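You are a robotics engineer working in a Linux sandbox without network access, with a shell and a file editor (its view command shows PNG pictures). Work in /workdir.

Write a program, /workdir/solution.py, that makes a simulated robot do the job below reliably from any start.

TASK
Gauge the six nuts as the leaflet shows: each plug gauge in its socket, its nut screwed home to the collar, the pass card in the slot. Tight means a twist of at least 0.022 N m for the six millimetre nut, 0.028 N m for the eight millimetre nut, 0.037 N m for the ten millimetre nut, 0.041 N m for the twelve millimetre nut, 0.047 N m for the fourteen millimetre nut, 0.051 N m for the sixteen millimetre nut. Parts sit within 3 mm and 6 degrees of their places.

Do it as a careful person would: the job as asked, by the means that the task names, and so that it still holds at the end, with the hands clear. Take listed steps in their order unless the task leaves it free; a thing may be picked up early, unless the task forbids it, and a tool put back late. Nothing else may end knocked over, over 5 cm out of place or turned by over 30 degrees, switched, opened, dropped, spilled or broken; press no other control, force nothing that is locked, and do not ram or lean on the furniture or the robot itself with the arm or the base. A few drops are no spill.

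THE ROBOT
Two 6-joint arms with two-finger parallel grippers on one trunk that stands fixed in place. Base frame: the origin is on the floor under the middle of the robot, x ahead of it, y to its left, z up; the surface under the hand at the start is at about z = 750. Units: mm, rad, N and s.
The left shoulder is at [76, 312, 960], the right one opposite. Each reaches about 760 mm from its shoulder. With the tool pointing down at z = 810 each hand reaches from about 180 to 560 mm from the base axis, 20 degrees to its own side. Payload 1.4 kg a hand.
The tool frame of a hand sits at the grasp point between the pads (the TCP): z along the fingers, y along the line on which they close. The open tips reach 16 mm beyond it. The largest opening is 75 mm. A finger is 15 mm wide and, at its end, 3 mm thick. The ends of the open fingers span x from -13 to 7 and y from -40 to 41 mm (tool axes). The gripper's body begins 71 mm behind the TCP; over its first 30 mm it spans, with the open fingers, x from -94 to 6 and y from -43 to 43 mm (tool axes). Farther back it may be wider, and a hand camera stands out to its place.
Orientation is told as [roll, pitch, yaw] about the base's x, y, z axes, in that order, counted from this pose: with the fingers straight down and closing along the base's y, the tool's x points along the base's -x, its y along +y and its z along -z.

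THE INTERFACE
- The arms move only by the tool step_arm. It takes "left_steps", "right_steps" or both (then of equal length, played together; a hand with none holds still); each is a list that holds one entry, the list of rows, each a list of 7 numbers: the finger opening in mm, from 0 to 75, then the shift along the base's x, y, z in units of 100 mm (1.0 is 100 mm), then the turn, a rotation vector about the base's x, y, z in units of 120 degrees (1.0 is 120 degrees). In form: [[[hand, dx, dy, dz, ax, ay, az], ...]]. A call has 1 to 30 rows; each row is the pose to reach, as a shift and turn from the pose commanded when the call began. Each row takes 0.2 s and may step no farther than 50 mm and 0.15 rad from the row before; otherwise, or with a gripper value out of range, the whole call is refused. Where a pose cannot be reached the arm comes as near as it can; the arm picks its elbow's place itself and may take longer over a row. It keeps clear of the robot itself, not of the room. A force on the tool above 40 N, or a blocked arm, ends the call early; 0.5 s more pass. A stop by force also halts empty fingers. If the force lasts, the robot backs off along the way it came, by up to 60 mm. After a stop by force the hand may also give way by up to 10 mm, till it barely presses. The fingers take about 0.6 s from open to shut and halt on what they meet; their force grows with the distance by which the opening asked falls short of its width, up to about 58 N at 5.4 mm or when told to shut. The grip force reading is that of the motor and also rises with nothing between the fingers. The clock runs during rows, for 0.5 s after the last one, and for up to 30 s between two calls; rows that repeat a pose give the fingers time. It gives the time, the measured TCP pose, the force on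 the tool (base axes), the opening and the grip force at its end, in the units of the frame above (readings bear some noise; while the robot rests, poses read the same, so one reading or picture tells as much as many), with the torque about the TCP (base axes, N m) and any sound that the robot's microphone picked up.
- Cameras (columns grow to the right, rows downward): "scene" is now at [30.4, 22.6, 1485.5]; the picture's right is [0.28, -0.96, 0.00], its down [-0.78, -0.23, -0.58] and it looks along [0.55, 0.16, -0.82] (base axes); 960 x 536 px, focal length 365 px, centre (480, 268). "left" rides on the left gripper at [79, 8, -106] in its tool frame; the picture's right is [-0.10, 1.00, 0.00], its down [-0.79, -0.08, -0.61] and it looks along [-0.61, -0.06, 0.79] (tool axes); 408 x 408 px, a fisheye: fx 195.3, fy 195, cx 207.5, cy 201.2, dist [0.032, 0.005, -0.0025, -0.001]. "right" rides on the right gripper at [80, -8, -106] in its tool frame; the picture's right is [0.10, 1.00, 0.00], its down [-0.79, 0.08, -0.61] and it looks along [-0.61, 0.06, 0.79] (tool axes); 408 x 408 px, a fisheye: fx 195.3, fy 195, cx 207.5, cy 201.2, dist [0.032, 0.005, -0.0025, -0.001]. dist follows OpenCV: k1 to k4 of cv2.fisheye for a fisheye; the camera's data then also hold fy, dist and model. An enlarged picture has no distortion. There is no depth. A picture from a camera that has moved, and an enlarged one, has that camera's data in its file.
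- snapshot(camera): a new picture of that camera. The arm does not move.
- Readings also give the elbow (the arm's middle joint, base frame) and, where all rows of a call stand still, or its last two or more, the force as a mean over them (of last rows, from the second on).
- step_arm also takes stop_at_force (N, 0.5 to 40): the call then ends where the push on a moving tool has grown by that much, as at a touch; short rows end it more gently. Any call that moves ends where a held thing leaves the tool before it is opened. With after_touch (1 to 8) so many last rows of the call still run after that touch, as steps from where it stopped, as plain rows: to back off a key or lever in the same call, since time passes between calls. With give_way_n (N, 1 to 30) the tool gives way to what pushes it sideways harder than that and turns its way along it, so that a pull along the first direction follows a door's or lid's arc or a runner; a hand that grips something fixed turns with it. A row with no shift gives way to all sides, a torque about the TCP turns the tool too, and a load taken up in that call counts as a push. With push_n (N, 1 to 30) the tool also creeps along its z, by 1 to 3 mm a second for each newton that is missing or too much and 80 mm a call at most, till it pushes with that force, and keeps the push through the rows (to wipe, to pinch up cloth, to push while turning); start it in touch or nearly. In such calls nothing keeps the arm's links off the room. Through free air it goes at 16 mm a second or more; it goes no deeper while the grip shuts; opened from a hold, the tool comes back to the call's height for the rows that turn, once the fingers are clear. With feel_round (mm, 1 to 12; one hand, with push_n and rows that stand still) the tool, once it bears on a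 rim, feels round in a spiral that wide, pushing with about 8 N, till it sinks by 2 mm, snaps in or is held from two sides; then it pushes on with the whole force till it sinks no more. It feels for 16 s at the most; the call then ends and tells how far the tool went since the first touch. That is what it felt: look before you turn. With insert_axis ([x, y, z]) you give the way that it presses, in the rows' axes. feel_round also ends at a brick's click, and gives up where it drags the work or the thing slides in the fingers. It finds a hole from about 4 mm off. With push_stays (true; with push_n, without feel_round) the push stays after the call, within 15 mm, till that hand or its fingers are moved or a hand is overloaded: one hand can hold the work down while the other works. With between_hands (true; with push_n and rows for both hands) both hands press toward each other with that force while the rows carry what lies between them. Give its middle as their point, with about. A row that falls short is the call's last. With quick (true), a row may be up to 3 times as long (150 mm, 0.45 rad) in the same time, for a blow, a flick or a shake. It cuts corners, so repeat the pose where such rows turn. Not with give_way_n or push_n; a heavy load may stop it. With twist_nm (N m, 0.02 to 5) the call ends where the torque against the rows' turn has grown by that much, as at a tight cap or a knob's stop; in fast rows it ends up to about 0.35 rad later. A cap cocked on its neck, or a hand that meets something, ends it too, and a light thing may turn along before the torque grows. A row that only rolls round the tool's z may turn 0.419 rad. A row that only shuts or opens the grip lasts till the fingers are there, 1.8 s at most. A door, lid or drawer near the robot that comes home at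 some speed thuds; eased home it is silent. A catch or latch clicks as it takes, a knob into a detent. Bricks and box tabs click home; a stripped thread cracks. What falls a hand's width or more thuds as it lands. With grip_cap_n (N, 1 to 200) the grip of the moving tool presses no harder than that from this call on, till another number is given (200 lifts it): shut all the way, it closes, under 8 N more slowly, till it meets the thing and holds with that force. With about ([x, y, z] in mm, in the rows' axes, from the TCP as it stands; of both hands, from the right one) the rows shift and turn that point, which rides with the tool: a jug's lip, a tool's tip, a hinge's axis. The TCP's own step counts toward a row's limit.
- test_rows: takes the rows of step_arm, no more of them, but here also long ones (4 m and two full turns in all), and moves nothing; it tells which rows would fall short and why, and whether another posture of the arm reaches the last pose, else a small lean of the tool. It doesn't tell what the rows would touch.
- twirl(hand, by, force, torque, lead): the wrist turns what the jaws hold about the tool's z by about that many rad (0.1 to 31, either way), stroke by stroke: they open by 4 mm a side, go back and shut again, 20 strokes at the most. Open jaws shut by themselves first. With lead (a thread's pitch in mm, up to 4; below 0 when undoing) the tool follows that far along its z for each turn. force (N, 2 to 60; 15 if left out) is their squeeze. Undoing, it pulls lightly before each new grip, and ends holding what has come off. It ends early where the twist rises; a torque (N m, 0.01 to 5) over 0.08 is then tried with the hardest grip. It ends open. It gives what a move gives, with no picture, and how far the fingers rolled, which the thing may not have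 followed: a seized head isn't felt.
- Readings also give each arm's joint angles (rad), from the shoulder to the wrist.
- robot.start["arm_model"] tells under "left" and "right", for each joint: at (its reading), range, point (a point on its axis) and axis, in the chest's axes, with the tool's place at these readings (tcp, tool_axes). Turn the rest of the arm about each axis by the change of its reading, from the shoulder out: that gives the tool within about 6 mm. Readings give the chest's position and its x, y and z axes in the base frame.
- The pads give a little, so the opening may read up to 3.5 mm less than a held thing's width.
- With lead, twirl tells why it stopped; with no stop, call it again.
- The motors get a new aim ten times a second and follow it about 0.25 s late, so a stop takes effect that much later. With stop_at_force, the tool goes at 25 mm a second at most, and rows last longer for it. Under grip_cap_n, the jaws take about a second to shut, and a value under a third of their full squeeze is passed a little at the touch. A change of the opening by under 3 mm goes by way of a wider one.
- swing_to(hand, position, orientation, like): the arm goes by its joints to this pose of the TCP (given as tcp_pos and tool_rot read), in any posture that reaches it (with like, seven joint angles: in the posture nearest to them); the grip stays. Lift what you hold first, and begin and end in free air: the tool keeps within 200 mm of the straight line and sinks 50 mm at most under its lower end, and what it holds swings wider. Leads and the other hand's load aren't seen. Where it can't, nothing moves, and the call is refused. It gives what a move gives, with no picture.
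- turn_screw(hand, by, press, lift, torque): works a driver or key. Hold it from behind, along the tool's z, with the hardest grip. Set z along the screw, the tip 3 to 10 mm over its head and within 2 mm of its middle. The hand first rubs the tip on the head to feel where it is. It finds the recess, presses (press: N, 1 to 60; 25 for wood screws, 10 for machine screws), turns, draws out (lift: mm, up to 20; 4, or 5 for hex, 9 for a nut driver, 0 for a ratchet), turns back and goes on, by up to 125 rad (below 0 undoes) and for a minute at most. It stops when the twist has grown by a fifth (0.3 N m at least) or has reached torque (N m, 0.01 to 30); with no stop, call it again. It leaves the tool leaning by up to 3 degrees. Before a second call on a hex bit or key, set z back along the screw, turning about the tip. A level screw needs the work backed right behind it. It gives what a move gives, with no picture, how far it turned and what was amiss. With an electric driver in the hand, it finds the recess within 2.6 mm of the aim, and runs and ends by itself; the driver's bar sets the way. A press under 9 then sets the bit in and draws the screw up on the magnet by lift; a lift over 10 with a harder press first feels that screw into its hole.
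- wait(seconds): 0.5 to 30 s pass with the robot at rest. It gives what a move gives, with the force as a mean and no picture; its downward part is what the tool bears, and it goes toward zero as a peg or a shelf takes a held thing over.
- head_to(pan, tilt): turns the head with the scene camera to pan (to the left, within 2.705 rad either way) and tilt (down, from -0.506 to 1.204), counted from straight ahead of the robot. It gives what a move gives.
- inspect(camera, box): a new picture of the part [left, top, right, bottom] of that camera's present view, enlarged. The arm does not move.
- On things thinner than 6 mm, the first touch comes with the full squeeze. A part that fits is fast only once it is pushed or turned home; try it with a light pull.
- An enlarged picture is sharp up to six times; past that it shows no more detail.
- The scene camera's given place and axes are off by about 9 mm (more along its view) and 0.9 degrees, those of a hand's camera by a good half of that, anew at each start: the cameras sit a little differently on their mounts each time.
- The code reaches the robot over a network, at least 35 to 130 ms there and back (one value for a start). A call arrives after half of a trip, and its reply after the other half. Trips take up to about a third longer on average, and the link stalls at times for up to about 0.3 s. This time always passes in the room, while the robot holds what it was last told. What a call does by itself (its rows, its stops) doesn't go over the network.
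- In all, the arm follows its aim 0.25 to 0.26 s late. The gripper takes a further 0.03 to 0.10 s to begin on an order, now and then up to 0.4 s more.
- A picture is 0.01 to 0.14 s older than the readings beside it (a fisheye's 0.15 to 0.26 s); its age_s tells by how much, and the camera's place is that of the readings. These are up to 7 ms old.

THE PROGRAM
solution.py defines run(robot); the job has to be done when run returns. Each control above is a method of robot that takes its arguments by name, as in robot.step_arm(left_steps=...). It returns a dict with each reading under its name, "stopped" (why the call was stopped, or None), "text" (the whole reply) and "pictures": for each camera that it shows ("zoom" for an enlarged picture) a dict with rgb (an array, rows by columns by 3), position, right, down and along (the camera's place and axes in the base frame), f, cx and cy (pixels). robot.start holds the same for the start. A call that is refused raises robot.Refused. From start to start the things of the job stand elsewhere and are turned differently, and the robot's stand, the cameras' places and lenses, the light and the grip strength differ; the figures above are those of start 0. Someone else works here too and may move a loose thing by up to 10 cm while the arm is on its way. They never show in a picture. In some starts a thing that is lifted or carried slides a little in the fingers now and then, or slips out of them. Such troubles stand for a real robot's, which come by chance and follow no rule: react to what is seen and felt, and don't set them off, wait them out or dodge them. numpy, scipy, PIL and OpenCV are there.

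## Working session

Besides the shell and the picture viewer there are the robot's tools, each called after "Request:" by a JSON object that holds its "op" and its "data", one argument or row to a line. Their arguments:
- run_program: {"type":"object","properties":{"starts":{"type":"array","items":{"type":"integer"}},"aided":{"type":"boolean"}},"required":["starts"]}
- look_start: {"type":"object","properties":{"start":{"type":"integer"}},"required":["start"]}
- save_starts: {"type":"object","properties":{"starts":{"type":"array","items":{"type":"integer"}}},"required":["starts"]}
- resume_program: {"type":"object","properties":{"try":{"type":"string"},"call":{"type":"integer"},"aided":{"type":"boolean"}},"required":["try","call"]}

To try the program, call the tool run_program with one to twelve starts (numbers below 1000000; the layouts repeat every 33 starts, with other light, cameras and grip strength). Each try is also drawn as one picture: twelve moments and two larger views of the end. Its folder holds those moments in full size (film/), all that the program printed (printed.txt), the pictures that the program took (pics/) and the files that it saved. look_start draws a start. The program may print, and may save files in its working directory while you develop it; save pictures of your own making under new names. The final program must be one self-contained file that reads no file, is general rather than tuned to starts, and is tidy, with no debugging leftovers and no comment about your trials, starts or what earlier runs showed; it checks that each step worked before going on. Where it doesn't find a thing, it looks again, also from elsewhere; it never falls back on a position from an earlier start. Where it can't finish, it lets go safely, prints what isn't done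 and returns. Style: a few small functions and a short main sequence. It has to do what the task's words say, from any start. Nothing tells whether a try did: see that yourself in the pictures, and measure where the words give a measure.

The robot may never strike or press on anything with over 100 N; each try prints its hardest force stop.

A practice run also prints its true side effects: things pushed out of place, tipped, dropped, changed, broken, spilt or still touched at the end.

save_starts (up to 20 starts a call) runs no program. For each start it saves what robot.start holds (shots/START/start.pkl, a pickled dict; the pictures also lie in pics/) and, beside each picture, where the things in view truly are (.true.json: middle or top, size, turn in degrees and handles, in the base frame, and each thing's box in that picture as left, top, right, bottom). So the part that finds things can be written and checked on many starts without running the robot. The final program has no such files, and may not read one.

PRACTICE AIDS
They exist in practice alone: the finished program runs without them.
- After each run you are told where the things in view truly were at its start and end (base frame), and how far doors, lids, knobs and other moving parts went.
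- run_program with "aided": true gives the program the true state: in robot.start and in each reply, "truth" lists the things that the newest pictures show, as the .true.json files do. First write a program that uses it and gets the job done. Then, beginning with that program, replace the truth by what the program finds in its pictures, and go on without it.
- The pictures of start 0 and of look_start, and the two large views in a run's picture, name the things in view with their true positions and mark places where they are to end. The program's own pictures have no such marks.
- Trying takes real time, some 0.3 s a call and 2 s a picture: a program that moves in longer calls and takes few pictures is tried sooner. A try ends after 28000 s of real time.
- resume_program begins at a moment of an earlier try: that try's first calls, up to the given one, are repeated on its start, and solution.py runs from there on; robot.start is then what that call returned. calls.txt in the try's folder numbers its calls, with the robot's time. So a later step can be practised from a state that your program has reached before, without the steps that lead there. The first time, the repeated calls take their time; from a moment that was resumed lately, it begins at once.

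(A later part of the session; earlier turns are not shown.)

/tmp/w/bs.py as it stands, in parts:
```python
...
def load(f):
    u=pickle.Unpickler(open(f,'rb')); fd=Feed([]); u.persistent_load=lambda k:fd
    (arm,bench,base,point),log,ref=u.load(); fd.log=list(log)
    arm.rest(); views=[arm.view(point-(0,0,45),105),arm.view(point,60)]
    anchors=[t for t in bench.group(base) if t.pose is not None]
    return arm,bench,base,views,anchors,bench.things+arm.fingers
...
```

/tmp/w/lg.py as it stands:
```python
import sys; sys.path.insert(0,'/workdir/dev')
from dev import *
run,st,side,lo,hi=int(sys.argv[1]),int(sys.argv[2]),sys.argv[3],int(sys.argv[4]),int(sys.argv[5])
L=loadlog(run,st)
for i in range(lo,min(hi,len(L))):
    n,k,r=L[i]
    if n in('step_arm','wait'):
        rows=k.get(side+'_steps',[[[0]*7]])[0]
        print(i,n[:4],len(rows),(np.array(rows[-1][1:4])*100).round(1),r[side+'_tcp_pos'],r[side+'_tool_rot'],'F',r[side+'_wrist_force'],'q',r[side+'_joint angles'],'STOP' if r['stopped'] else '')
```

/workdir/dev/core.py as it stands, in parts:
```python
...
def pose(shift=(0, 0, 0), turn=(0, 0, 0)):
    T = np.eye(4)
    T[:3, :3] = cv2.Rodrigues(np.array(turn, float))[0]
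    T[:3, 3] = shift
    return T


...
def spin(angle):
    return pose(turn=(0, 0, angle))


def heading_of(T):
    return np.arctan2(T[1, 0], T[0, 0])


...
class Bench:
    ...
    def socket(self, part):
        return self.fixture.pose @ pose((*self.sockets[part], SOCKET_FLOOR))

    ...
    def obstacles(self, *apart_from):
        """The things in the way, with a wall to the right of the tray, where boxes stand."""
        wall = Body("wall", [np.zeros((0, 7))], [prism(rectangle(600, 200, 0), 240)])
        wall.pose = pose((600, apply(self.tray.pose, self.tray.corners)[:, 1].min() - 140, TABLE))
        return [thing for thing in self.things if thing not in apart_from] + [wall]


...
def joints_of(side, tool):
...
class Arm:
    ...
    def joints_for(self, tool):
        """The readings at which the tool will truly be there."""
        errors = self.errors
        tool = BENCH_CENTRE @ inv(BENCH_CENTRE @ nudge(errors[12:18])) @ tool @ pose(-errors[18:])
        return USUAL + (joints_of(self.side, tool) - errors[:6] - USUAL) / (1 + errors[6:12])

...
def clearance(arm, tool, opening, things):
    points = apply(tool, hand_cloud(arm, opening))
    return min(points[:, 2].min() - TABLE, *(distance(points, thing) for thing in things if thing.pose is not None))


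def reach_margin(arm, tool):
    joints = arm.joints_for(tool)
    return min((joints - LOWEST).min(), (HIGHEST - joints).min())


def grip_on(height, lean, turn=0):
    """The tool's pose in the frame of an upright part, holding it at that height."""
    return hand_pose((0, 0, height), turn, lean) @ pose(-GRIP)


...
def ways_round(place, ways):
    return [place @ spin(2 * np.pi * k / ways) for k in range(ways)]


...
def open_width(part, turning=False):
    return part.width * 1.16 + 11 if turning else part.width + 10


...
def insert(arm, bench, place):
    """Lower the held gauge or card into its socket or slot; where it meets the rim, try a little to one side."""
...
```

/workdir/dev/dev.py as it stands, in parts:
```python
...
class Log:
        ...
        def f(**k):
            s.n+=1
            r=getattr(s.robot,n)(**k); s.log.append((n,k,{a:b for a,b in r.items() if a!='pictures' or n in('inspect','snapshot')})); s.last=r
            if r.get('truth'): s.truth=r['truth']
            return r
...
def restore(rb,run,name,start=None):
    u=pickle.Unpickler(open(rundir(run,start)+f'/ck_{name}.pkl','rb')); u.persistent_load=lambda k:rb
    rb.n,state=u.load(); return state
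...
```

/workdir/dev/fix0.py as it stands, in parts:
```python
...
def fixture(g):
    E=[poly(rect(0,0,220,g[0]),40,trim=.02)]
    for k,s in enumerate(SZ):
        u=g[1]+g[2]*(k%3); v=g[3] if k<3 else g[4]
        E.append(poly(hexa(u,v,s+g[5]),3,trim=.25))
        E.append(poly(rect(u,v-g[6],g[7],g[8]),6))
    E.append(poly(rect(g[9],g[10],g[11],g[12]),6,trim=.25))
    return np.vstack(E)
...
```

```bash
cd /workdir; n=$(grep -n "PLAN pass" runs/025_start50/dbg.txt | head -1 | cut -d: -f1); tail -n +$n runs/025_start50/dbg.txt | grep -v review | cut -c1-170 | head -90; cat runs/025_start50/ck.txt
```

```text
1572 PLAN pass card right lean 44 h 50 calls 1 t 2574.0
1577   sight r holder [2.3 -0.3 0.1 -0.1 0.2 0.0] q0.82 n276
1577     refit pass card q0.88 [-0.2 0.4 0.0 0.3 0.2 0.3] at [461.0 194.2 787.0] 
1579   settle 2 [-1.1 0.7 1.3 0.1 0.0 0.0] trim [-0.8 -4.7 11.5 -6.7 4.7 -2.3]
1582   sight r holder [0.6 0.2 -0.5 -0.0 0.1 -0.0] q0.84 n245
1582     refit pass card q0.81 [0.1 0.0 0.0 0.0 -0.0 0.4] at [461.0 194.3 787.0] 
1590   settle 7 [0.7 0.2 2.2 -0.1 -0.1 -0.1] trim [3.8 -6.1 0.7 2.6 -3.6 -5.2]
1591   grip (0, 60) gap 3.0 [0.2 0.9 1.8 0.0 0.2 -0.0]
1596   rise 35 [-0.2 0.5 2.1 0.1 0.1 0.2] gap 3.0
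1601     refit pass card q0.91 [0.3 -0.5 0.4 -0.1 -0.7 0.1] at [559.1 -161.2 931.0] 
1601   sight r fixture [0.7 5.3 4.8 -0.2 -0.3 0.4] q0.92 n340
1604   settle 3 [0.9 0.7 1.1 0.1 -0.5 0.1] trim [1.8 -17.8 17.3 -14.3 -3.3 -1.3]
1608     refit pass card q0.94 [-0.0 0.1 0.0 0.0 0.1 0.1] at [550.0 -167.9 826.9] 
1608   sight r fixture [1.6 8.5 0.1 0.1 0.1 0.2] q0.82 n451
1615   settle 7 [3.7 1.3 1.1 0.9 -1.1 0.3] trim [4.8 14.0 -1.8 22.8 -12.6 -6.3]
1619   lower 4 [19.0 3.9 45.2 0.6 -6.2 0.3] lag [-26.1 -5.5 -29.2]
1620   rise -7 [-4.2 -0.4 -1.9 -0.1 1.6 -0.3] gap 3.0
1627   settle 7 [-6.0 0.9 -6.5 0.1 1.2 0.1] trim [1.3 28.0 -28.0 28.0 -8.4 -1.5]
1631     refit pass card q0.92 [0.3 0.1 0.0 -0.0 -0.8 -0.0] at [521.1 -171.1 814.4] 
1631   sight r fixture [8.2 29.7 1.5 0.4 0.1 0.1] q0.72 n458
1638   settle 7 [-33.7 -3.9 -8.1 -0.2 0.3 0.1] trim [-2.2 28.0 -28.0 28.0 -14.0 1.9]
1643   lower 5 [-26.8 -0.7 36.9 1.2 -1.5 -0.5] lag [-6.1 -4.6 -39.3]
1647   rise 2 [-0.3 -0.2 3.1 -0.5 -0.2 -0.2] gap 3.0
1654   settle 7 [-36.6 -2.1 -14.5 0.5 1.0 0.0] trim [0.4 28.0 -28.0 28.0 -13.4 4.8]
1657     refit pass card q0.83 [-0.0 -0.0 -0.2 -0.0 -0.1 -0.0] at [521.3 -169.2 812.2] 
1657   sight r fixture [-0.0 -0.8 0.0 -0.1 0.0 -0.2] q0.89 n410
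1664   settle 7 [-33.2 -2.0 -9.3 0.5 0.5 -0.1] trim [3.5 28.0 -28.0 28.0 -9.7 4.3]
1671   lower 7 [-30.6 -0.5 23.7 1.1 0.3 -0.3] lag [-1.4 -1.7 -28.9]
1673   rise 15 [-4.7 -0.1 -1.3 0.1 -0.5 0.3] gap 3.0
1680   settle 7 [-34.8 -3.0 -13.3 0.0 0.8 -0.1] trim [3.4 28.0 -28.0 28.0 -8.5 2.1]
1684     refit pass card q0.88 [-0.2 -0.3 0.2 -0.0 0.6 -0.0] at [519.4 -170.7 812.7] 
1684   sight r fixture [0.8 3.2 1.0 -0.1 0.1 -0.0] q0.90 n410
1691   settle 7 [-33.9 -3.1 -9.1 0.0 0.4 0.0] trim [2.1 28.0 -28.0 28.0 -5.0 3.3]
1697   lower 6 [-29.5 -0.6 21.9 0.9 -0.1 -0.5] lag [-3.9 -2.0 -26.9]
1703   rise 17 [-9.2 -0.5 -9.8 -0.2 1.6 0.0] gap 3.0
1710   settle 7 [-43.5 -1.7 -22.6 -0.3 2.9 -0.0] trim [-0.8 28.0 -28.0 28.0 -9.8 1.6]
1714     refit pass card q0.84 [-0.0 0.5 -0.1 -0.1 -0.1 0.0] at [527.4 -167.9 812.3] 
1714   sight r fixture [-6.7 -13.2 -5.8 2.3 -0.3 -2.2] q0.89 n432
1721   settle 7 [-32.5 -4.0 -8.0 -0.1 -0.5 0.1] trim [1.1 28.0 -28.0 28.0 -8.9 -6.3]
1729   lower 8 [-30.7 -1.2 23.7 0.9 -0.1 -0.6] lag [-3.3 -2.2 -27.7]
1735   rise 15 [-7.1 -0.3 -7.8 -0.2 1.2 0.2] gap 3.0
1742   settle 7 [-33.0 -3.9 -12.0 -0.1 -0.2 -0.2] trim [1.3 28.0 -28.0 28.0 -7.8 6.1]
1746     refit pass card q0.89 [-0.1 -0.2 0.2 -0.0 0.2 0.0] at [529.9 -170.3 818.0] 
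1746   sight r fixture [-2.8 -5.3 -1.3 -0.4 0.1 0.2] q0.88 n425
1753   settle 7 [-27.3 -3.0 -3.5 -0.0 1.0 -0.4] trim [0.5 28.0 -28.0 28.0 -25.6 4.5]
1757   lower 4 [-25.5 -1.6 33.8 0.5 0.2 0.0] lag [0.4 -3.5 -29.4]
1762   rise 5 [-4.8 -0.9 -8.3 -0.5 1.1 -0.0] gap 3.0
1769   settle 7 [-29.0 -3.4 -14.5 -0.5 1.2 0.1] trim [3.4 28.0 -28.0 28.0 -6.8 0.4]
1773     refit pass card q0.78 [-0.0 -0.0 -0.1 -0.0 -0.0 -0.0] at [524.6 -172.4 812.3] 
1773   sight r fixture [1.1 3.6 -0.8 0.3 -0.1 -0.1] q0.89 n445
1780   settle 7 [-30.2 -1.9 -8.3 -0.0 0.1 0.2] trim [-0.6 28.0 -28.0 28.0 -20.7 -3.2]
1788   lower 8 [-24.5 -0.7 23.3 1.0 -0.7 -0.4] lag [-5.0 -5.3 -29.6]
1794   rise 16 [-6.7 -0.1 -6.1 0.2 0.8 -0.0] gap 3.0
1794 Mishap: the pass card does not go in
1794 WITHDRAW []
1798   TEXT None ['right hand out of reach, approached as far as the arm can: row 1 (row 1: joint 4 at its end (1 is at the shoulder); short by 9.0 mm and 0.017 rad)']
1798 Mishap: the right arm fell short (out of reach)
1798 WITHDRAW []
1802   TEXT None ['right hand out of reach, approached as far as the arm can: row 2 (row 2: joint 4 at its end (1 is at the shoulder); short by 7.0 mm and 0.0 rad)']
1802 Mishap: the right arm fell short (out of reach)
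1802 WITHDRAW []
1805   TEXT None ['right hand out of reach, approached as far as the arm can: row 1 (row 1: joint 4 at its end (1 is at the shoulder); short by 7.0 mm and 0.0 rad)']
1805 Mishap: the right arm fell short (out of reach)
1805 WITHDRAW []
1808   TEXT None ['right hand out of reach, approached as far as the arm can: row 1 (row 1: joint 4 at its end (1 is at the shoulder); short by 4.0 mm and 0.035 rad)']
1808 Mishap: the right arm fell short (out of reach)
1808 Stopped: the pass card could not be fitted
1808 WITHDRAW []
1811   TEXT None ['right hand out of reach, approached as far as the arm can: row 1 (row 1: joint 4 at its end (1 is at the shoulder); short by 9.0 mm and 0.017 rad)']
1811 Mishap: the right arm fell short (out of reach)
1819   settle 7 [-8.2 -9.0 18.8 2.2 -2.3 -0.1] trim [-2.3 26.5 -28.0 26.5 9.1 4.8]
1825   sight FAILED the holder is not where it was
1834   lower 9 [-18.8 -20.9 -2.1 -2.4 2.3 -0.1] lag [4.4 3.4 13.1]
1836   grip (14,) gap 14.1 [-5.8 -5.9 -12.7 -1.8 1.9 -0.0]
1836 Mishap: the holder is not where it was
1836 WITHDRAW []
1838   grip (24.1,) gap 23.9 [-1.3 -1.2 -14.0 -0.6 0.7 0.0]
1839   TEXT None ['right hand out of reach, approached as far as the arm can: row 1 (row 1: the arm is stretched; short by 24.0 mm and 0.087 rad)']
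1839 Mishap: the right arm fell short (out of reach)
1839 Not done: pass card
M16ga 26; M14ga 81; M12ga 138; M10ga 194; M8gau 244; M6gau 294; M12nu 354; M14nu 564; M16nu 773; M6nut 958; M8nut 1169; M10nu 1375; passc 1571; 
```

```bash
cd /workdir; python3 /tmp/w/lg.py 25 50 right 1572 1645; python3 - <<'E'
import pickle
s=pickle.load(open('/workdir/shots/0/start.pkl','rb'))
for j in s['arm_model']['right'].items(): print(j)
E
```

```text
1573 step 21 [-53.9 305.7  30.4] [466.3, 177.8, 905.2] [-0.01, -0.726, 1.004] F [6.0, 6.1, 1.1] q [0.85, 1.061, 0.0, 0.649, 0.71, 1.48, -0.115] 
1574 wait 1 [0 0 0] [466.2, 177.6, 904.6] [-0.009, -0.724, 1.004] F [-2.1, -2.7, -0.7] q [0.85, 1.061, 0.0, 0.651, 0.71, 1.478, -0.115] 
1575 wait 1 [0 0 0] [466.2, 177.6, 904.7] [-0.009, -0.724, 1.004] F [-1.8, -3.1, -0.8] q [0.85, 1.061, 0.0, 0.651, 0.71, 1.478, -0.115] 
1578 step 6 [ -0.4   1.7 -57.6] [465.6, 179.8, 849.1] [0.0, -0.674, 0.996] F [-2.4, -3.7, -0.1] q [0.853, 1.152, 0.0, 0.67, 0.649, 1.482, -0.112] 
1579 step 2 [ 2.2 -3.  -6.7] [465.9, 178.0, 842.1] [0.009, -0.669, 0.991] F [-2.8, -2.4, -0.4] q [0.848, 1.159, 0.0, 0.682, 0.639, 1.473, -0.113] 
1580 wait 1 [0 0 0] [465.9, 178.0, 842.1] [0.009, -0.669, 0.991] F [-2.8, -3.2, -0.9] q [0.848, 1.159, 0.0, 0.682, 0.639, 1.473, -0.113] 
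1583 step 4 [  0.2   0.6 -28.5] [465.9, 178.8, 815.8] [0.009, -0.679, 1.0] F [-0.7, -1.1, -0.3] q [0.848, 1.162, 0.0, 0.784, 0.524, 1.468, -0.119] 
1584 step 3 [ -0.   -0.  -15.1] [465.9, 177.7, 798.2] [0.012, -0.665, 0.997] F [-9.1, -9.3, 0.5] q [0.848, 1.199, 0.0, 0.777, 0.508, 1.468, -0.119] 
1585 step 2 [0.1 0.9 1.5] [466.9, 179.9, 799.5] [0.01, -0.667, 0.998] F [7.1, 7.7, 0.1] q [0.848, 1.208, 0.0, 0.752, 0.52, 1.468, -0.117] 
1586 step 2 [-0.7 -0.9  0.4] [465.0, 177.1, 794.7] [0.012, -0.661, 0.997] F [1.3, 1.3, -0.3] q [0.848, 1.199, 0.0, 0.789, 0.497, 1.468, -0.117] 
1587 step 2 [0.8 1.4 4.3] [466.9, 179.2, 800.6] [0.016, -0.666, 0.995] F [7.8, 10.1, -1.4] q [0.846, 1.204, 0.0, 0.757, 0.52, 1.464, -0.117] 
1588 step 2 [-0.7 -0.3 -0.4] [465.6, 178.5, 798.2] [0.012, -0.671, 0.998] F [-1.0, -0.5, -0.5] q [0.848, 1.192, 0.0, 0.792, 0.492, 1.466, -0.117] 
1589 step 2 [-0.2  0.8  1.5] [465.4, 178.5, 798.7] [0.012, -0.672, 0.999] F [1.4, 1.6, -0.7] q [0.848, 1.19, 0.0, 0.794, 0.492, 1.466, -0.119] 
1590 step 2 [0.4 0.3 1.1] [467.2, 178.6, 802.3] [0.007, -0.668, 0.998] F [4.9, 6.1, -0.2] q [0.848, 1.196, 0.0, 0.766, 0.517, 1.471, -0.119] 
1591 step 3 [0 0 0] [466.9, 180.0, 804.2] [0.011, -0.667, 0.996] F [0.4, 0.6, 0.3] q [0.848, 1.204, 0.0, 0.742, 0.534, 1.47, -0.117] 
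1592 step 2 [-0.1  1.4 11.5] [466.2, 180.2, 810.5] [0.011, -0.66, 0.998] F [0.8, 0.9, -0.3] q [0.85, 1.206, 0.0, 0.71, 0.571, 1.47, -0.117] 
1593 step 3 [ 0.3  0.1 10.9] [467.2, 180.7, 822.7] [0.007, -0.668, 0.995] F [1.5, 1.7, -1.2] q [0.85, 1.19, 0.0, 0.696, 0.592, 1.473, -0.113] 
1594 step 2 [ 0.1 -0.5  9.1] [466.0, 180.0, 829.1] [0.012, -0.665, 0.993] F [-6.0, -7.9, -0.8] q [0.85, 1.183, 0.0, 0.682, 0.618, 1.471, -0.113] 
1595 step 2 [ 1.2 -0.4  9.7] [467.1, 178.7, 837.6] [0.012, -0.663, 0.991] F [1.0, 0.6, -0.8] q [0.848, 1.182, 0.0, 0.651, 0.651, 1.47, -0.113] 
1596 step 2 [1.  0.1 1.4] [468.3, 179.6, 842.0] [0.014, -0.668, 0.996] F [0.3, 0.6, -1.2] q [0.846, 1.185, 0.0, 0.632, 0.663, 1.464, -0.119] 
1597 step 27 [  85.5 -351.   107.4] [555.8, -169.6, 958.7] [-0.115, -0.773, 1.66] F [-0.3, 1.6, 1.8] q [0.093, 0.915, 0.0, 0.656, 1.407, 0.805, -1.454] 
1598 wait 1 [0 0 0] [553.7, -169.7, 955.6] [-0.097, -0.773, 1.648] F [5.8, -0.5, 1.6] q [0.093, 0.915, 0.0, 0.667, 1.407, 0.805, -1.454] 
1599 wait 1 [0 0 0] [553.7, -169.7, 955.5] [-0.097, -0.773, 1.648] F [5.3, 0.3, 1.5] q [0.093, 0.915, 0.0, 0.668, 1.407, 0.805, -1.454] 
1602 step 8 [  1.7  -3.2 -95.7] [557.2, -173.0, 858.7] [0.122, -0.745, 1.499] F [7.6, -0.5, 0.4] q [0.091, 1.178, 0.0, 0.543, 1.438, 0.817, -1.464] 
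1603 step 2 [-0.4 -0.6 -1.9] [553.4, -173.9, 853.0] [0.141, -0.743, 1.487] F [-5.0, -0.2, -1.0] q [0.089, 1.166, 0.0, 0.59, 1.417, 0.817, -1.464] 
1604 step 2 [ 1.2 -0.   0.9] [556.1, -174.3, 855.1] [0.122, -0.744, 1.499] F [3.4, 0.0, -0.4] q [0.089, 1.159, 0.0, 0.593, 1.407, 0.819, -1.466] 
1605 wait 1 [0 0 0] [555.7, -173.3, 854.7] [0.124, -0.744, 1.499] F [-4.7, -0.5, -0.3] q [0.089, 1.161, 0.0, 0.593, 1.407, 0.819, -1.464] 
1606 wait 1 [0 0 0] [555.8, -173.3, 854.7] [0.122, -0.744, 1.499] F [-3.7, 0.3, -0.6] q [0.089, 1.161, 0.0, 0.593, 1.407, 0.819, -1.464] 
1609 step 2 [10.   1.3 -4.7] [562.2, -171.8, 842.8] [0.15, -0.74, 1.48] F [3.3, 1.1, -1.5] q [0.093, 1.339, 0.0, 0.284, 1.555, 0.819, -1.461] 
1610 step 2 [ 1.5 -0.5  5.1] [571.2, -172.4, 867.0] [0.063, -0.754, 1.538] F [-2.7, -0.3, 0.4] q [0.089, 1.286, 0.0, 0.293, 1.536, 0.815, -1.463] 
1611 step 3 [ -5.7  -0.5 -14.1] [554.4, -173.7, 828.0] [0.215, -0.733, 1.437] F [2.4, 0.5, -1.3] q [0.089, 1.37, 0.0, 0.284, 1.574, 0.817, -1.466] 
1612 step 4 [ 6.8  0.7 11.5] [573.9, -172.7, 864.9] [0.047, -0.754, 1.552] F [-4.3, -0.8, 1.2] q [0.087, 1.283, 0.0, 0.307, 1.515, 0.817, -1.468] 
1613 step 3 [-4.8  0.3 -8.2] [560.5, -173.1, 835.4] [0.168, -0.74, 1.471] F [2.7, 1.2, -2.6] q [0.089, 1.361, 0.0, 0.271, 1.564, 0.817, -1.468] 
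1614 step 3 [4.4 0.7 8.3] [573.9, -171.7, 866.4] [0.047, -0.752, 1.548] F [-3.3, 0.5, 1.8] q [0.091, 1.29, 0.0, 0.286, 1.524, 0.819, -1.461] 
1615 step 3 [ -8.   -0.4 -13.5] [568.3, -172.4, 849.9] [0.105, -0.764, 1.512] F [4.5, -0.6, 0.4] q [0.086, 1.302, 0.0, 0.337, 1.51, 0.801, -1.47] 
1616 step 2 [-2.4  1.3 -5. ] [554.2, -170.4, 828.3] [0.21, -0.725, 1.44] F [4.0, 0.0, -0.4] q [0.098, 1.342, 0.0, 0.335, 1.541, 0.826, -1.452] 
1617 step 2 [ 0.5 -2.1 -4.1] [569.5, -171.0, 838.7] [0.114, -0.737, 1.501] F [3.3, 0.6, 2.6] q [0.094, 1.34, 0.0, 0.293, 1.511, 0.827, -1.452] 
1618 step 2 [-0. -0. -2.] [573.5, -169.7, 846.1] [0.077, -0.749, 1.529] F [1.4, 0.4, 2.2] q [0.094, 1.314, 0.0, 0.318, 1.487, 0.82, -1.457] 
1619 step 2 [-1.2 -1.8 -1.4] [583.6, -170.0, 859.1] [-0.018, -0.758, 1.599] F [-5.5, 0.8, 3.0] q [0.091, 1.232, 0.0, 0.435, 1.391, 0.817, -1.468] 
1620 step 2 [19.7  3.9 13.6] [579.1, -169.7, 850.9] [0.022, -0.756, 1.567] F [4.4, -0.5, 2.0] q [0.093, 1.25, 0.0, 0.429, 1.403, 0.817, -1.463] 
1621 step 3 [-17.5  -3.5   4. ] [556.1, -174.2, 838.9] [0.189, -0.728, 1.454] F [2.5, 0.1, 1.2] q [0.091, 1.332, 0.0, 0.312, 1.564, 0.826, -1.463] 
1622 step 3 [ 3.2  0.9 10. ] [565.2, -173.8, 863.8] [0.085, -0.742, 1.527] F [-7.7, -1.4, -0.6] q [0.089, 1.23, 0.0, 0.415, 1.491, 0.826, -1.47] 
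1623 step 2 [ -4.6   0.5 -10.1] [559.7, -172.3, 850.4] [0.147, -0.736, 1.485] F [-2.5, -0.9, 0.0] q [0.093, 1.293, 0.0, 0.346, 1.539, 0.824, -1.464] 
1624 step 2 [ 0.4 -0.6  0.5] [562.7, -173.1, 847.3] [0.14, -0.744, 1.487] F [2.2, 0.0, 1.7] q [0.089, 1.316, 0.0, 0.314, 1.545, 0.817, -1.466] 
1625 step 2 [-0.1  0.2  0. ] [562.8, -173.0, 847.6] [0.14, -0.745, 1.489] F [3.9, -0.3, 0.7] q [0.089, 1.314, 0.0, 0.314, 1.543, 0.817, -1.466] 
1626 step 2 [1.  0.2 5.9] [558.8, -172.4, 851.4] [0.154, -0.744, 1.478] F [-5.6, -1.6, 0.8] q [0.091, 1.279, 0.0, 0.372, 1.529, 0.815, -1.463] 
1627 step 2 [-1.  -0.7 -6. ] [558.3, -172.9, 849.0] [0.159, -0.746, 1.473] F [-7.2, -0.3, -0.8] q [0.087, 1.269, 0.0, 0.403, 1.513, 0.813, -1.464] 
1628 wait 1 [0 0 0] [558.6, -173.1, 849.4] [0.155, -0.745, 1.475] F [-6.5, -0.3, -1.1] q [0.087, 1.269, 0.0, 0.4, 1.513, 0.813, -1.464] 
1629 wait 1 [0 0 0] [558.7, -173.1, 849.5] [0.155, -0.745, 1.475] F [-6.1, 0.4, -1.1] q [0.087, 1.269, 0.0, 0.4, 1.513, 0.813, -1.464] 
1632 step 5 [-0.8  5.3 -6.6] [561.2, -168.9, 848.0] [0.134, -0.738, 1.499] F [-1.8, 0.1, 1.9] q [0.099, 1.283, 0.0, 0.375, 1.51, 0.824, -1.463] 
1633 step 5 [-0.1 -0.4 -0.3] [561.2, -168.8, 848.0] [0.138, -0.738, 1.496] F [2.6, 0.4, 1.4] q [0.099, 1.297, 0.0, 0.346, 1.527, 0.824, -1.461] 
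1634 step 5 [-0.1 -0.5 -0.4] [559.6, -168.5, 846.1] [0.154, -0.73, 1.485] F [-1.9, -0.2, 3.3] q [0.101, 1.312, 0.0, 0.321, 1.543, 0.829, -1.456] 
1635 step 5 [ 0.3 -0.8 -0. ] [559.0, -169.7, 848.1] [0.157, -0.73, 1.477] F [-2.7, 0.9, 1.2] q [0.099, 1.3, 0.0, 0.337, 1.541, 0.827, -1.452] 
1636 step 5 [ 0.4 -0.7 -0.1] [561.6, -168.9, 848.1] [0.134, -0.73, 1.497] F [3.1, 0.6, 2.6] q [0.101, 1.295, 0.0, 0.347, 1.524, 0.831, -1.457] 
1637 step 5 [0.  0.5 0.1] [560.4, -169.0, 847.8] [0.134, -0.73, 1.501] F [-4.2, 0.3, 0.3] q [0.101, 1.274, 0.0, 0.391, 1.504, 0.831, -1.463] 
1638 step 5 [ 0.1 -0.4  0.1] [560.5, -169.0, 847.9] [0.138, -0.729, 1.499] F [3.7, -0.1, 2.0] q [0.101, 1.297, 0.0, 0.346, 1.529, 0.831, -1.463] 
1639 step 2 [ 1.9 -0.1 -9.1] [569.3, -168.5, 855.0] [0.077, -0.745, 1.538] F [-6.4, -1.3, 4.2] q [0.098, 1.26, 0.0, 0.389, 1.473, 0.822, -1.463] 
1640 step 2 [ 0.7 -1.3 -4.1] [568.8, -168.7, 847.7] [0.103, -0.747, 1.511] F [3.9, 0.1, 2.9] q [0.096, 1.306, 0.0, 0.332, 1.501, 0.819, -1.454] 
1641 step 2 [ 0.   1.3 -1.9] [561.9, -168.1, 840.9] [0.152, -0.742, 1.478] F [-4.6, -0.4, 4.5] q [0.098, 1.321, 0.0, 0.33, 1.524, 0.817, -1.452] 
1642 step 2 [ 0.7  0.1 -3.7] [567.0, -167.5, 846.6] [0.117, -0.747, 1.503] F [-1.9, -0.7, 5.5] q [0.098, 1.316, 0.0, 0.314, 1.515, 0.817, -1.452] 
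1643 step 2 [ 0.3  0.  -1.9] [568.1, -166.9, 859.2] [0.098, -0.754, 1.511] F [-4.9, -2.4, 11.0] q [0.098, 1.307, 0.0, 0.283, 1.538, 0.813, -1.447] 
1644 step 2 [ 1.7  0.8 32.7] [560.0, -169.4, 849.0] [0.167, -0.749, 1.457] F [3.6, 0.5, -1.5] q [0.094, 1.316, 0.0, 0.309, 1.552, 0.808, -1.443] 
('at', [-0.53861, 0.09303, 0.0, 1.74969, 1.29085, 1.57987, -0.53669])
('range', [[-2.58309, 3.01942], [-1.53589, 2.05949], [0.0, 0.0], [0.03491, 3.05433], [-1.53589, 1.53589], [0.03491, 3.10669], [-2.05949, 2.05949]])
('point', [[60.0, -300.0, -40.9], [77.2, -310.2, 0.0], [77.2, -310.2, 0.0], [98.2, -322.8, 262.9], [314.6, -452.1, 254.9], [349.0, -472.7, 181.2], [315.2, -452.9, 145.6]])
('axis', [[0.0, 0.0, 1.0], [0.513, 0.8584, 0.0], [0.0, 0.0, 0.0], [0.513, 0.8584, 0.0], [0.513, 0.8584, 0.0], [-0.8584, 0.5129, -0.0081], [0.0023, -0.012, -0.9999]])
('slides', [False, False, False, False, False, False, False])
('tcp', [271.5, -454.4, 14.5])
('tool_axes', [[-1.0, 0.002, -0.0023], [0.002, 0.9999, -0.012], [0.0023, -0.012, -0.9999]])
```

```bash
cd /workdir; cat > /tmp/w/op2.py <<'E'
import sys; sys.path.insert(0,'/workdir/dev')
from dev import *
class RB: pass
core.LOWEST[2]=.3
for run,st in ((25,50),(20,141),(25,46),(20,170),(20,175),(25,47),(25,49),(20,173)):
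  b,A=restore(RB(),run,'passc',st) if st!=47 else restore(RB(),25,'M16ga',47); part=b.card; things=b.obstacles(part); T=ways_round(b.socket(part),2); S=ways_round(part.pose,2)
  print('layout',st%33,'slot',T[0][:2,3].round(),'card',part.pose[:2,3].round(),round(heading_of(part.pose)/DEG))
  leans=range(-28,70,8)
  print(' '*14,' '.join('%8d'%l for l in leans))
  for arm in A:
    for k in (0,1):
      for tag,p in (('take',S[k]),('put ',T[k])):
        o=[]
        for lean in leans:
            g=grip_on(50,lean*DEG)
            o.append('%3.0f(%.2f)'%(clearance(arm,p@g,open_width(part),things),arm.joints_for(p@g)[2]) if reach_margin(arm,p@g)>0 else '        .')
        if any(x.strip()!='.' for x in o): print(' ',arm.name[0],k,tag,'   ',''.join(o))
E
python3 /tmp/w/op2.py
```

```text
layout 17 slot [ 558. -167.] card [461. 194.] -123
                    -28      -20      -12       -4        4       12       20       28       36       44       52       60       68
  l 0 take      21(1.78) 21(1.77) 21(1.74) 21(1.70) 21(1.65) 20(1.59) 20(1.51) 19(1.42)        .        .        .        .        .
  l 0 put              .        .        .        .        .        .        .        .        .        .        .        .-16(0.66)
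  l 1 take      21(1.16) 21(1.28) 21(1.39) 21(1.48) 21(1.56) 20(1.62) 20(1.68) 19(1.73) 19(1.76) 20(1.78) 20(1.79) 21(1.78)  2(1.75)
  r 0 put       16(0.83) 16(0.80) 16(0.74) 16(0.64) 16(0.47)        .        .        .        .        .        .        .        .
  r 1 take             .        .        .        .        .        .        .        .        . 20(0.81) 20(1.14) 21(1.35)  4(1.50)
  r 1 put              .        .        .        .        .        .  3(0.53) 11(0.67) 14(0.76) 15(0.81) 15(0.83) 16(0.82)  0(0.76)
layout 9 slot [542. -86.] card [464. 252.] -121
                    -28      -20      -12       -4        4       12       20       28       36       44       52       60       68
  l 0 take      21(1.87) 21(1.83) 21(1.78) 21(1.72) 21(1.64) 20(1.54)        .        .        .        .        .        .        .
  l 0 put              .        .        .        .        .        .        .        .        .        .-10(0.75)-11(0.97)-16(1.13)
  l 1 take      21(0.91) 21(1.09) 21(1.24) 21(1.37) 21(1.48) 20(1.58) 20(1.67) 19(1.75) 19(1.81) 20(1.87) 20(1.91) 21(1.94)  3(1.97)
  r 0 put       16(1.00) 16(0.91) 16(0.79) 16(0.59)        .        .        .        .        .        .        .        .        .
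  r 1 take             .        .        .        .        .        .        .        .        .        .        . 21(0.80)  3(1.04)
  r 1 put              .        .        .        .        .        .        . 11(0.67) 14(0.85) 15(0.98) 15(1.08) 11(1.16) -5(1.23)
layout 13 slot [501. -74.] card [367. 192.] -59
                    -28      -20      -12       -4        4       12       20       28       36       44       52       60       68
  l 0 take       8(1.33) 19(1.49) 21(1.64) 21(1.79) 21(1.92) 20(2.05) 20(2.17) 19(2.28) 19(2.39) 20(2.49) 20(2.58) 21(2.66) -1(2.73)
  l 0 put              .        .        .        .        .        .        .        . -8(0.77)-11(1.01)-10(1.19)-11(1.33)-16(1.45)
  r 0 take       8(0.59)        .        .        .        .        .        .        .        .        .        .        .        .
  r 0 put       16(1.44) 16(1.38) 16(1.30) 16(1.20) 16(1.08)        .        .        .        .        .        .        .        .
  r 1 take             .        .        .        .        .        .        .        .        .  4(0.51)  4(0.76) -7(0.91)-16(1.05)
  r 1 put              .        .        .-11(0.36) -8(0.76) -3(0.96)  4(1.11) 12(1.24) 14(1.34) 15(1.43) 15(1.50) 16(1.56) -0(1.62)
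layout 5 slot [ 548. -128.] card [388. 103.] -68
                    -28      -20      -12       -4        4       12       20       28       36       44       52       60       68
  l 0 take             . 21(1.10) 21(1.31) 21(1.49) 21(1.66) 20(1.81) 20(1.95) 19(2.09) 19(2.21) 20(2.33) 20(2.43) 21(2.52)  1(2.60)
  l 0 put              .        .        .        .        .        .        .        .        .        .        .-11(0.75)-16(0.96)
  r 0 take      21(1.23) 21(1.15) 21(1.04) 21(0.89) 21(0.67)        .        .        .        .        .        .        .        .
  r 0 put       16(1.07) 16(1.02) 16(0.95) 16(0.84) 16(0.69)        .        .        .        .        .        .        .        .
  r 1 take             .        .        .        .        . 20(0.42) 20(0.77) 19(0.96) 19(1.10) 20(1.22) 18(1.31) -0(1.40)  1(1.48)
  r 1 put              .        .        .        .        . -3(0.53)  4(0.75) 12(0.88) 14(0.98) 15(1.05) 15(1.11) 16(1.15)  0(1.17)
layout 10 slot [ 562. -222.] card [380.  98.] -105
                    -28      -20      -12       -4        4       12       20       28       36       44       52       60       68
  l 0 take      21(1.43) 21(1.53) 21(1.61) 21(1.69) 21(1.76) 20(1.82) 20(1.87) 19(1.91) 19(1.93) 20(1.95) 20(1.94) 21(1.92)  1(1.87)
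  l 1 take      21(1.94) 21(1.94) 21(1.92) 21(1.89) 21(1.85) 20(1.79) 20(1.73)        .        .        .        .        .        .
  r 0 put       16(1.08) 16(1.10) 16(1.10) 16(1.08) 16(1.05) 15(0.99)  5(0.92) -3(0.82) -8(0.66)        .        .        .        .
  r 1 take             .        .        .        . 21(0.42) 20(0.96) 20(1.26) 19(1.49) 19(1.69) 20(1.86) 20(2.00) 21(2.13)  2(2.22)
  r 1 put              .-11(0.56)-11(0.73)-11(0.85) -8(0.93) -4(1.00)  3(1.04) 12(1.07) 14(1.08) 15(1.07) 15(1.04) 16(0.97) -1(0.85)
layout 14 slot [ 539. -128.] card [351. 178.] -73
                    -28      -20      -12       -4        4       12       20       28       36       44       52       60       68
  l 0 take      21(1.56) 21(1.69) 21(1.81) 21(1.93) 21(2.04) 20(2.14) 20(2.23) 19(2.32) 18(2.40) 18(2.47) 16(2.53) 17(2.58)  0(2.62)
  l 0 put              .        .        .        .        .        .        .        .        .        . 14(0.66) -9(0.93)-16(1.10)
  l 1 take      19(2.48) 19(2.42) 19(2.36)        .        .        .        .        .        .        .        .        .        .
  r 0 put       16(1.09) 16(1.04) 16(0.97) 16(0.88) 16(0.74) 15(0.50)        .        .        .        .        .        .        .
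  r 1 take             .        .        .        .        .        .        . 19(0.55) 19(0.91) 20(1.12) 19(1.29) 19(1.43)  1(1.54)
  r 1 put              .        .        .        .        . 15(0.62) 15(0.80) 14(0.93) 14(1.02) 15(1.09) 15(1.14)  6(1.18) -6(1.20)
layout 16 slot [ 551. -168.] card [396. 203.] -107
                    -28      -20      -12       -4        4       12       20       28       36       44       52       60       68
  l 0 take      21(1.85) 21(1.88) 21(1.91) 21(1.93) 21(1.93) 20(1.93) 20(1.92) 19(1.89) 19(1.85) 20(1.80) 20(1.73)        .        .
  l 0 put              .        .        .        .        .        .        .        .        .        .        .        .-16(0.68)
  l 1 take      21(1.79) 21(1.84) 21(1.88) 21(1.91) 21(1.93) 20(1.94) 20(1.94) 19(1.92) 19(1.90) 20(1.86)        .        .        .
  r 0 put       16(1.25) 16(1.24) 16(1.20) 16(1.16) 16(1.09) 14(1.00)  5(0.89) -3(0.72)        .        .        .        .        .
  r 1 take             .        .        .        .        .        .        . 19(0.51) 19(1.00) 20(1.28) 20(1.49) 21(1.65)  4(1.77)
  r 1 put              .        .-11(0.62)-11(0.81) -8(0.94) -3(1.04)  3(1.12) 11(1.18) 14(1.22) 15(1.25) 15(1.26) 15(1.26)  4(1.22)
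layout 8 slot [ 541. -181.] card [373. 102.] -74
                    -28      -20      -12       -4        4       12       20       28       36       44       52       60       68
  l 0 take      21(1.10) 21(1.29) 21(1.46) 21(1.62) 21(1.76) 20(1.90) 20(2.03) 19(2.15) 19(2.26) 20(2.37) 20(2.47) 21(2.55)  0(2.63)
  l 0 put              .        .        .        .        .        .        .        .        .        .        .-11(0.44)-16(0.81)
  r 0 put       16(1.01) 16(0.99) 16(0.96) 16(0.90) 16(0.81) 15(0.69)        .        .        .        .        .        .        .
  r 1 take             .        .        .        .        . 20(0.55) 20(0.87) 19(1.07) 19(1.23) 20(1.37) 20(1.48) 21(1.58)  1(1.67)
  r 1 put              .        .        .-11(0.37) -8(0.64) -3(0.79)  3(0.89) 12(0.96) 14(1.02) 15(1.05) 15(1.06) 12(1.05) -3(1.01)
```

```bash
cd /workdir; cat > /tmp/w/err.py <<'E'
import sys; sys.path.insert(0,'/workdir/dev')
from dev import *
class RB: pass
for run in (20,25):
  for d in sorted(glob.glob(f'/workdir/runs/{run:03d}_start*')):
    st=int(d.split('start')[1])
    if st in(54,47): continue
    b,A=restore(RB(),run,'passc',st); a=A[1]
    T=b.socket(b.card)@spin(np.pi)@grip_on(50,48*DEG)
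    F=b.fixture.pose; c=np.array([min((438,488,538),key=lambda x:abs(x-F[0,3])),min((-140,-90,-40,10),key=lambda x:abs(x-F[1,3])),750])
    T0=pose(c,(0,0,-np.pi/2))@inv(F)@T
    print('%3d %2d'%(st,st%33),(F[:2,3]-c[:2]).round(),'elb %.2f nominal %.2f'%(a.joints_for(T)[2],joints_of(-1,T0)[2]),'zero',(a.errors[:6]/DEG).round(1),'gain',(a.errors[6:12]*100).round(1),'base',a.errors[12:15].round(0),(a.errors[15:18]/DEG).round(1),a.errors[18:].round(1))
E
python3 /tmp/w/err.py
```

```text
136  4 [4. 4.] elb 1.79 nominal 1.80 zero [-0.3  0.2 -0.1  0.7  1.4  1.5] gain [ 0.2 -0.3 -0.5 -0.6 -2.6  0.2] base [5. 1. 0.] [-0.3 -0.4 -0.3] [-0.7  0.7 -0.3]
138  6 [-5.  0.] elb 1.13 nominal 1.04 zero [ 0.2  0.9  0.4  2.6 -0.8  1.1] gain [ 0.2 -0.  -0.4 -0.3 -0.7  0.1] base [9. 2. 4.] [-0.  -1.3  0.4] [ 0.7  0.5 -1.1]
139  7 [-7.  8.] elb 1.54 nominal 1.52 zero [ 0.4  1.2 -0.5  2.  -1.6  1.5] gain [ 0.2 -0.3 -0.6 -0.6  0.1 -0.2] base [2. 8. 3.] [-0.2 -1.2  0.1] [ 1.2  1.3 -1.4]
141  9 [ -4. -14.] elb 1.03 nominal 1.12 zero [-0.   0.5  0.4 -2.2 -0.4 -0.5] gain [-0.1  0.2 -0.2 -0.  -1.   0.1] base [-11. -13.   5.] [-0.1 -1.1  0.2] [ 0.6  0.9 -1.1]
165  0 [-11.   2.] elb 1.47 nominal 1.50 zero [ 0.5  0.1  0.4 -1.1 -1.1  2.2] gain [ 0.1  0.2 -0.2 -0.1 -0.2 -0.2] base [-11.   3.   2.] [-0.1 -0.7 -0. ] [ 1.1  0.1 -1.1]
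166  1 [7. 6.] elb 1.52 nominal 1.44 zero [ 0.5  0.9  0.4  2.8 -0.8 -0.5] gain [ 0.1  0.  -0.   0.3 -0.2  0.1] base [21.  6.  6.] [ 0.3 -1.   0.9] [ 0.9  0.8 -1.5]
167  2 [ 7. -3.] elb 1.43 nominal 1.50 zero [ 0.2  0.1  0.3 -2.3  1.2  0.5] gain [ 0.  -0.1 -0.4  0.2 -1.6  0.2] base [-2. -9.  4.] [-0.  -0.2  0.4] [-0.4  0.4 -0.4]
168  3 [-12.  11.] elb 1.72 nominal 1.74 zero [ 0.1  0.6  0.4 -1.4  1.1 -1. ] gain [ 0.1  0.3 -0.2  0.3 -2.   0.2] base [-13.   7.   6.] [-0.  -0.9 -0.3] [-0.5 -0.6 -1.1]
170  5 [ 2. -6.] elb 1.08 nominal 1.14 zero [ 0.1  0.5 -0.1 -0.9 -0.5  2.5] gain [ 0.1  0.1 -0.1 -0.1 -1.3  0.2] base [-3. -4.  2.] [-0.1 -0.8  0.2] [-0.9  0.9 -1.2]
173  8 [-5. -9.] elb 1.06 nominal 1.12 zero [ 0.2 -0.4  1.2 -3.2  0.7  4.2] gain [-0.2  0.2 -0.3 -0.  -0.7  0.1] base [-11.  -8.   3.] [ 0.2 -0.5  0.2] [ 0.5 -1.7 -0.9]
175 10 [17.  0.] elb 1.06 nominal 1.04 zero [-0.1  0.8  0.5  0.9 -1.2  1.4] gain [ 0.3  0.3 -0.3 -0.4 -2.1  0.3] base [20.  5.  7.] [ 0.1 -1.2  0.5] [ 0.2  1.1 -1. ]
176 11 [ 1. 15.] elb 1.55 nominal 1.50 zero [ 0.7  0.8  0.6  2.1 -1.8 -0.6] gain [ 0.1 -0.2 -0.3 -0.1 -0.2 -0.1] base [14. 13.  7.] [ 0.2 -1.3  0.7] [ 0.2  0.8 -1.3]
 45 12 [  0. -16.] elb 1.87 nominal 1.81 zero [-0.5  0.2  0.7  2.9  0.4 -0.1] gain [ 0.2  0.2 -0.1  0.3 -3.2  0.4] base [ 12. -14.   1.] [-0.2 -0.6  0.3] [-1.6  0.1 -0.5]
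 46 13 [ 4. -2.] elb 1.46 nominal 1.50 zero [ 0.5  0.7  0.5 -1.7 -1.1  1.7] gain [-0.1  0.   0.2  0.4 -0.5 -0.1] base [ 3. -2.  7.] [ 0.1 -0.7  0.6] [ 1.5  0.8 -1. ]
 48 15 [-16.  12.] elb 1.15 nominal 1.04 zero [ 0.5  0.9  0.7  1.9  0.7 -1. ] gain [ 0.1 -0.3 -0.4  0.2  0.7 -0.1] base [-3.  6.  6.] [ 0.2 -1.1  0.2] [ 0.4 -0.2 -1.8]
 49 16 [5. 4.] elb 1.26 nominal 1.12 zero [ 0.6  0.2  0.7  3.7 -1.7 -0.4] gain [-0.2  0.1 -0.5  0.1 -0.5 -0. ] base [20.  5.  2.] [ 0.  -0.5  1.1] [ 0.7  0.2 -0.8]
 50 17 [11.  5.] elb 0.82 nominal 1.12 zero [ 0.5  0.8 -1.1 -4.9  0.9 -1.2] gain [-0.4 -1.4 -1.6 -0.8 -2.1  0.4] base [-13.  -5.   2.] [-0.2 -0.6  0.1] [-1.3  1.  -0. ]
 51 18 [-8.  4.] elb 1.41 nominal 1.50 zero [ 0.1  0.6  1.  -3.   0.9 -1.5] gain [ 0.   0.3 -0.5 -0.3 -1.1  0.1] base [-13.  -1.   9.] [-0.1 -1.3 -0.2] [-0.5  0.5 -0.8]
 52 19 [ 4. -6.] elb 1.51 nominal 1.50 zero [ 0.   0.7  0.6 -0.3 -1.   0.2] gain [-0.2  0.2 -0.   0.1 -2.3  0.6] base [5. 0. 8.] [-0.1 -1.1  0.2] [ 0.4 -1.5 -0.5]
 53 20 [-1.  2.] elb 1.80 nominal 1.79 zero [-0.5  0.9 -0.1  1.   2.6  1. ] gain [ 0.   0.3 -0.4 -0.  -1.9  0.2] base [ 6. -3.  3.] [-0.1 -1.3 -0.2] [-0.6 -0.3 -0.9]
 55 22 [ 2. -7.] elb 1.40 nominal 1.52 zero [ 0.2  0.5 -0.2 -4.1 -0.2 -0.3] gain [ 0.1 -0.6 -0.4 -0.1  0.1 -0.2] base [-15.  -9.   3.] [-0.3 -0.4  0.2] [ 0.8  0.2 -1. ]
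```

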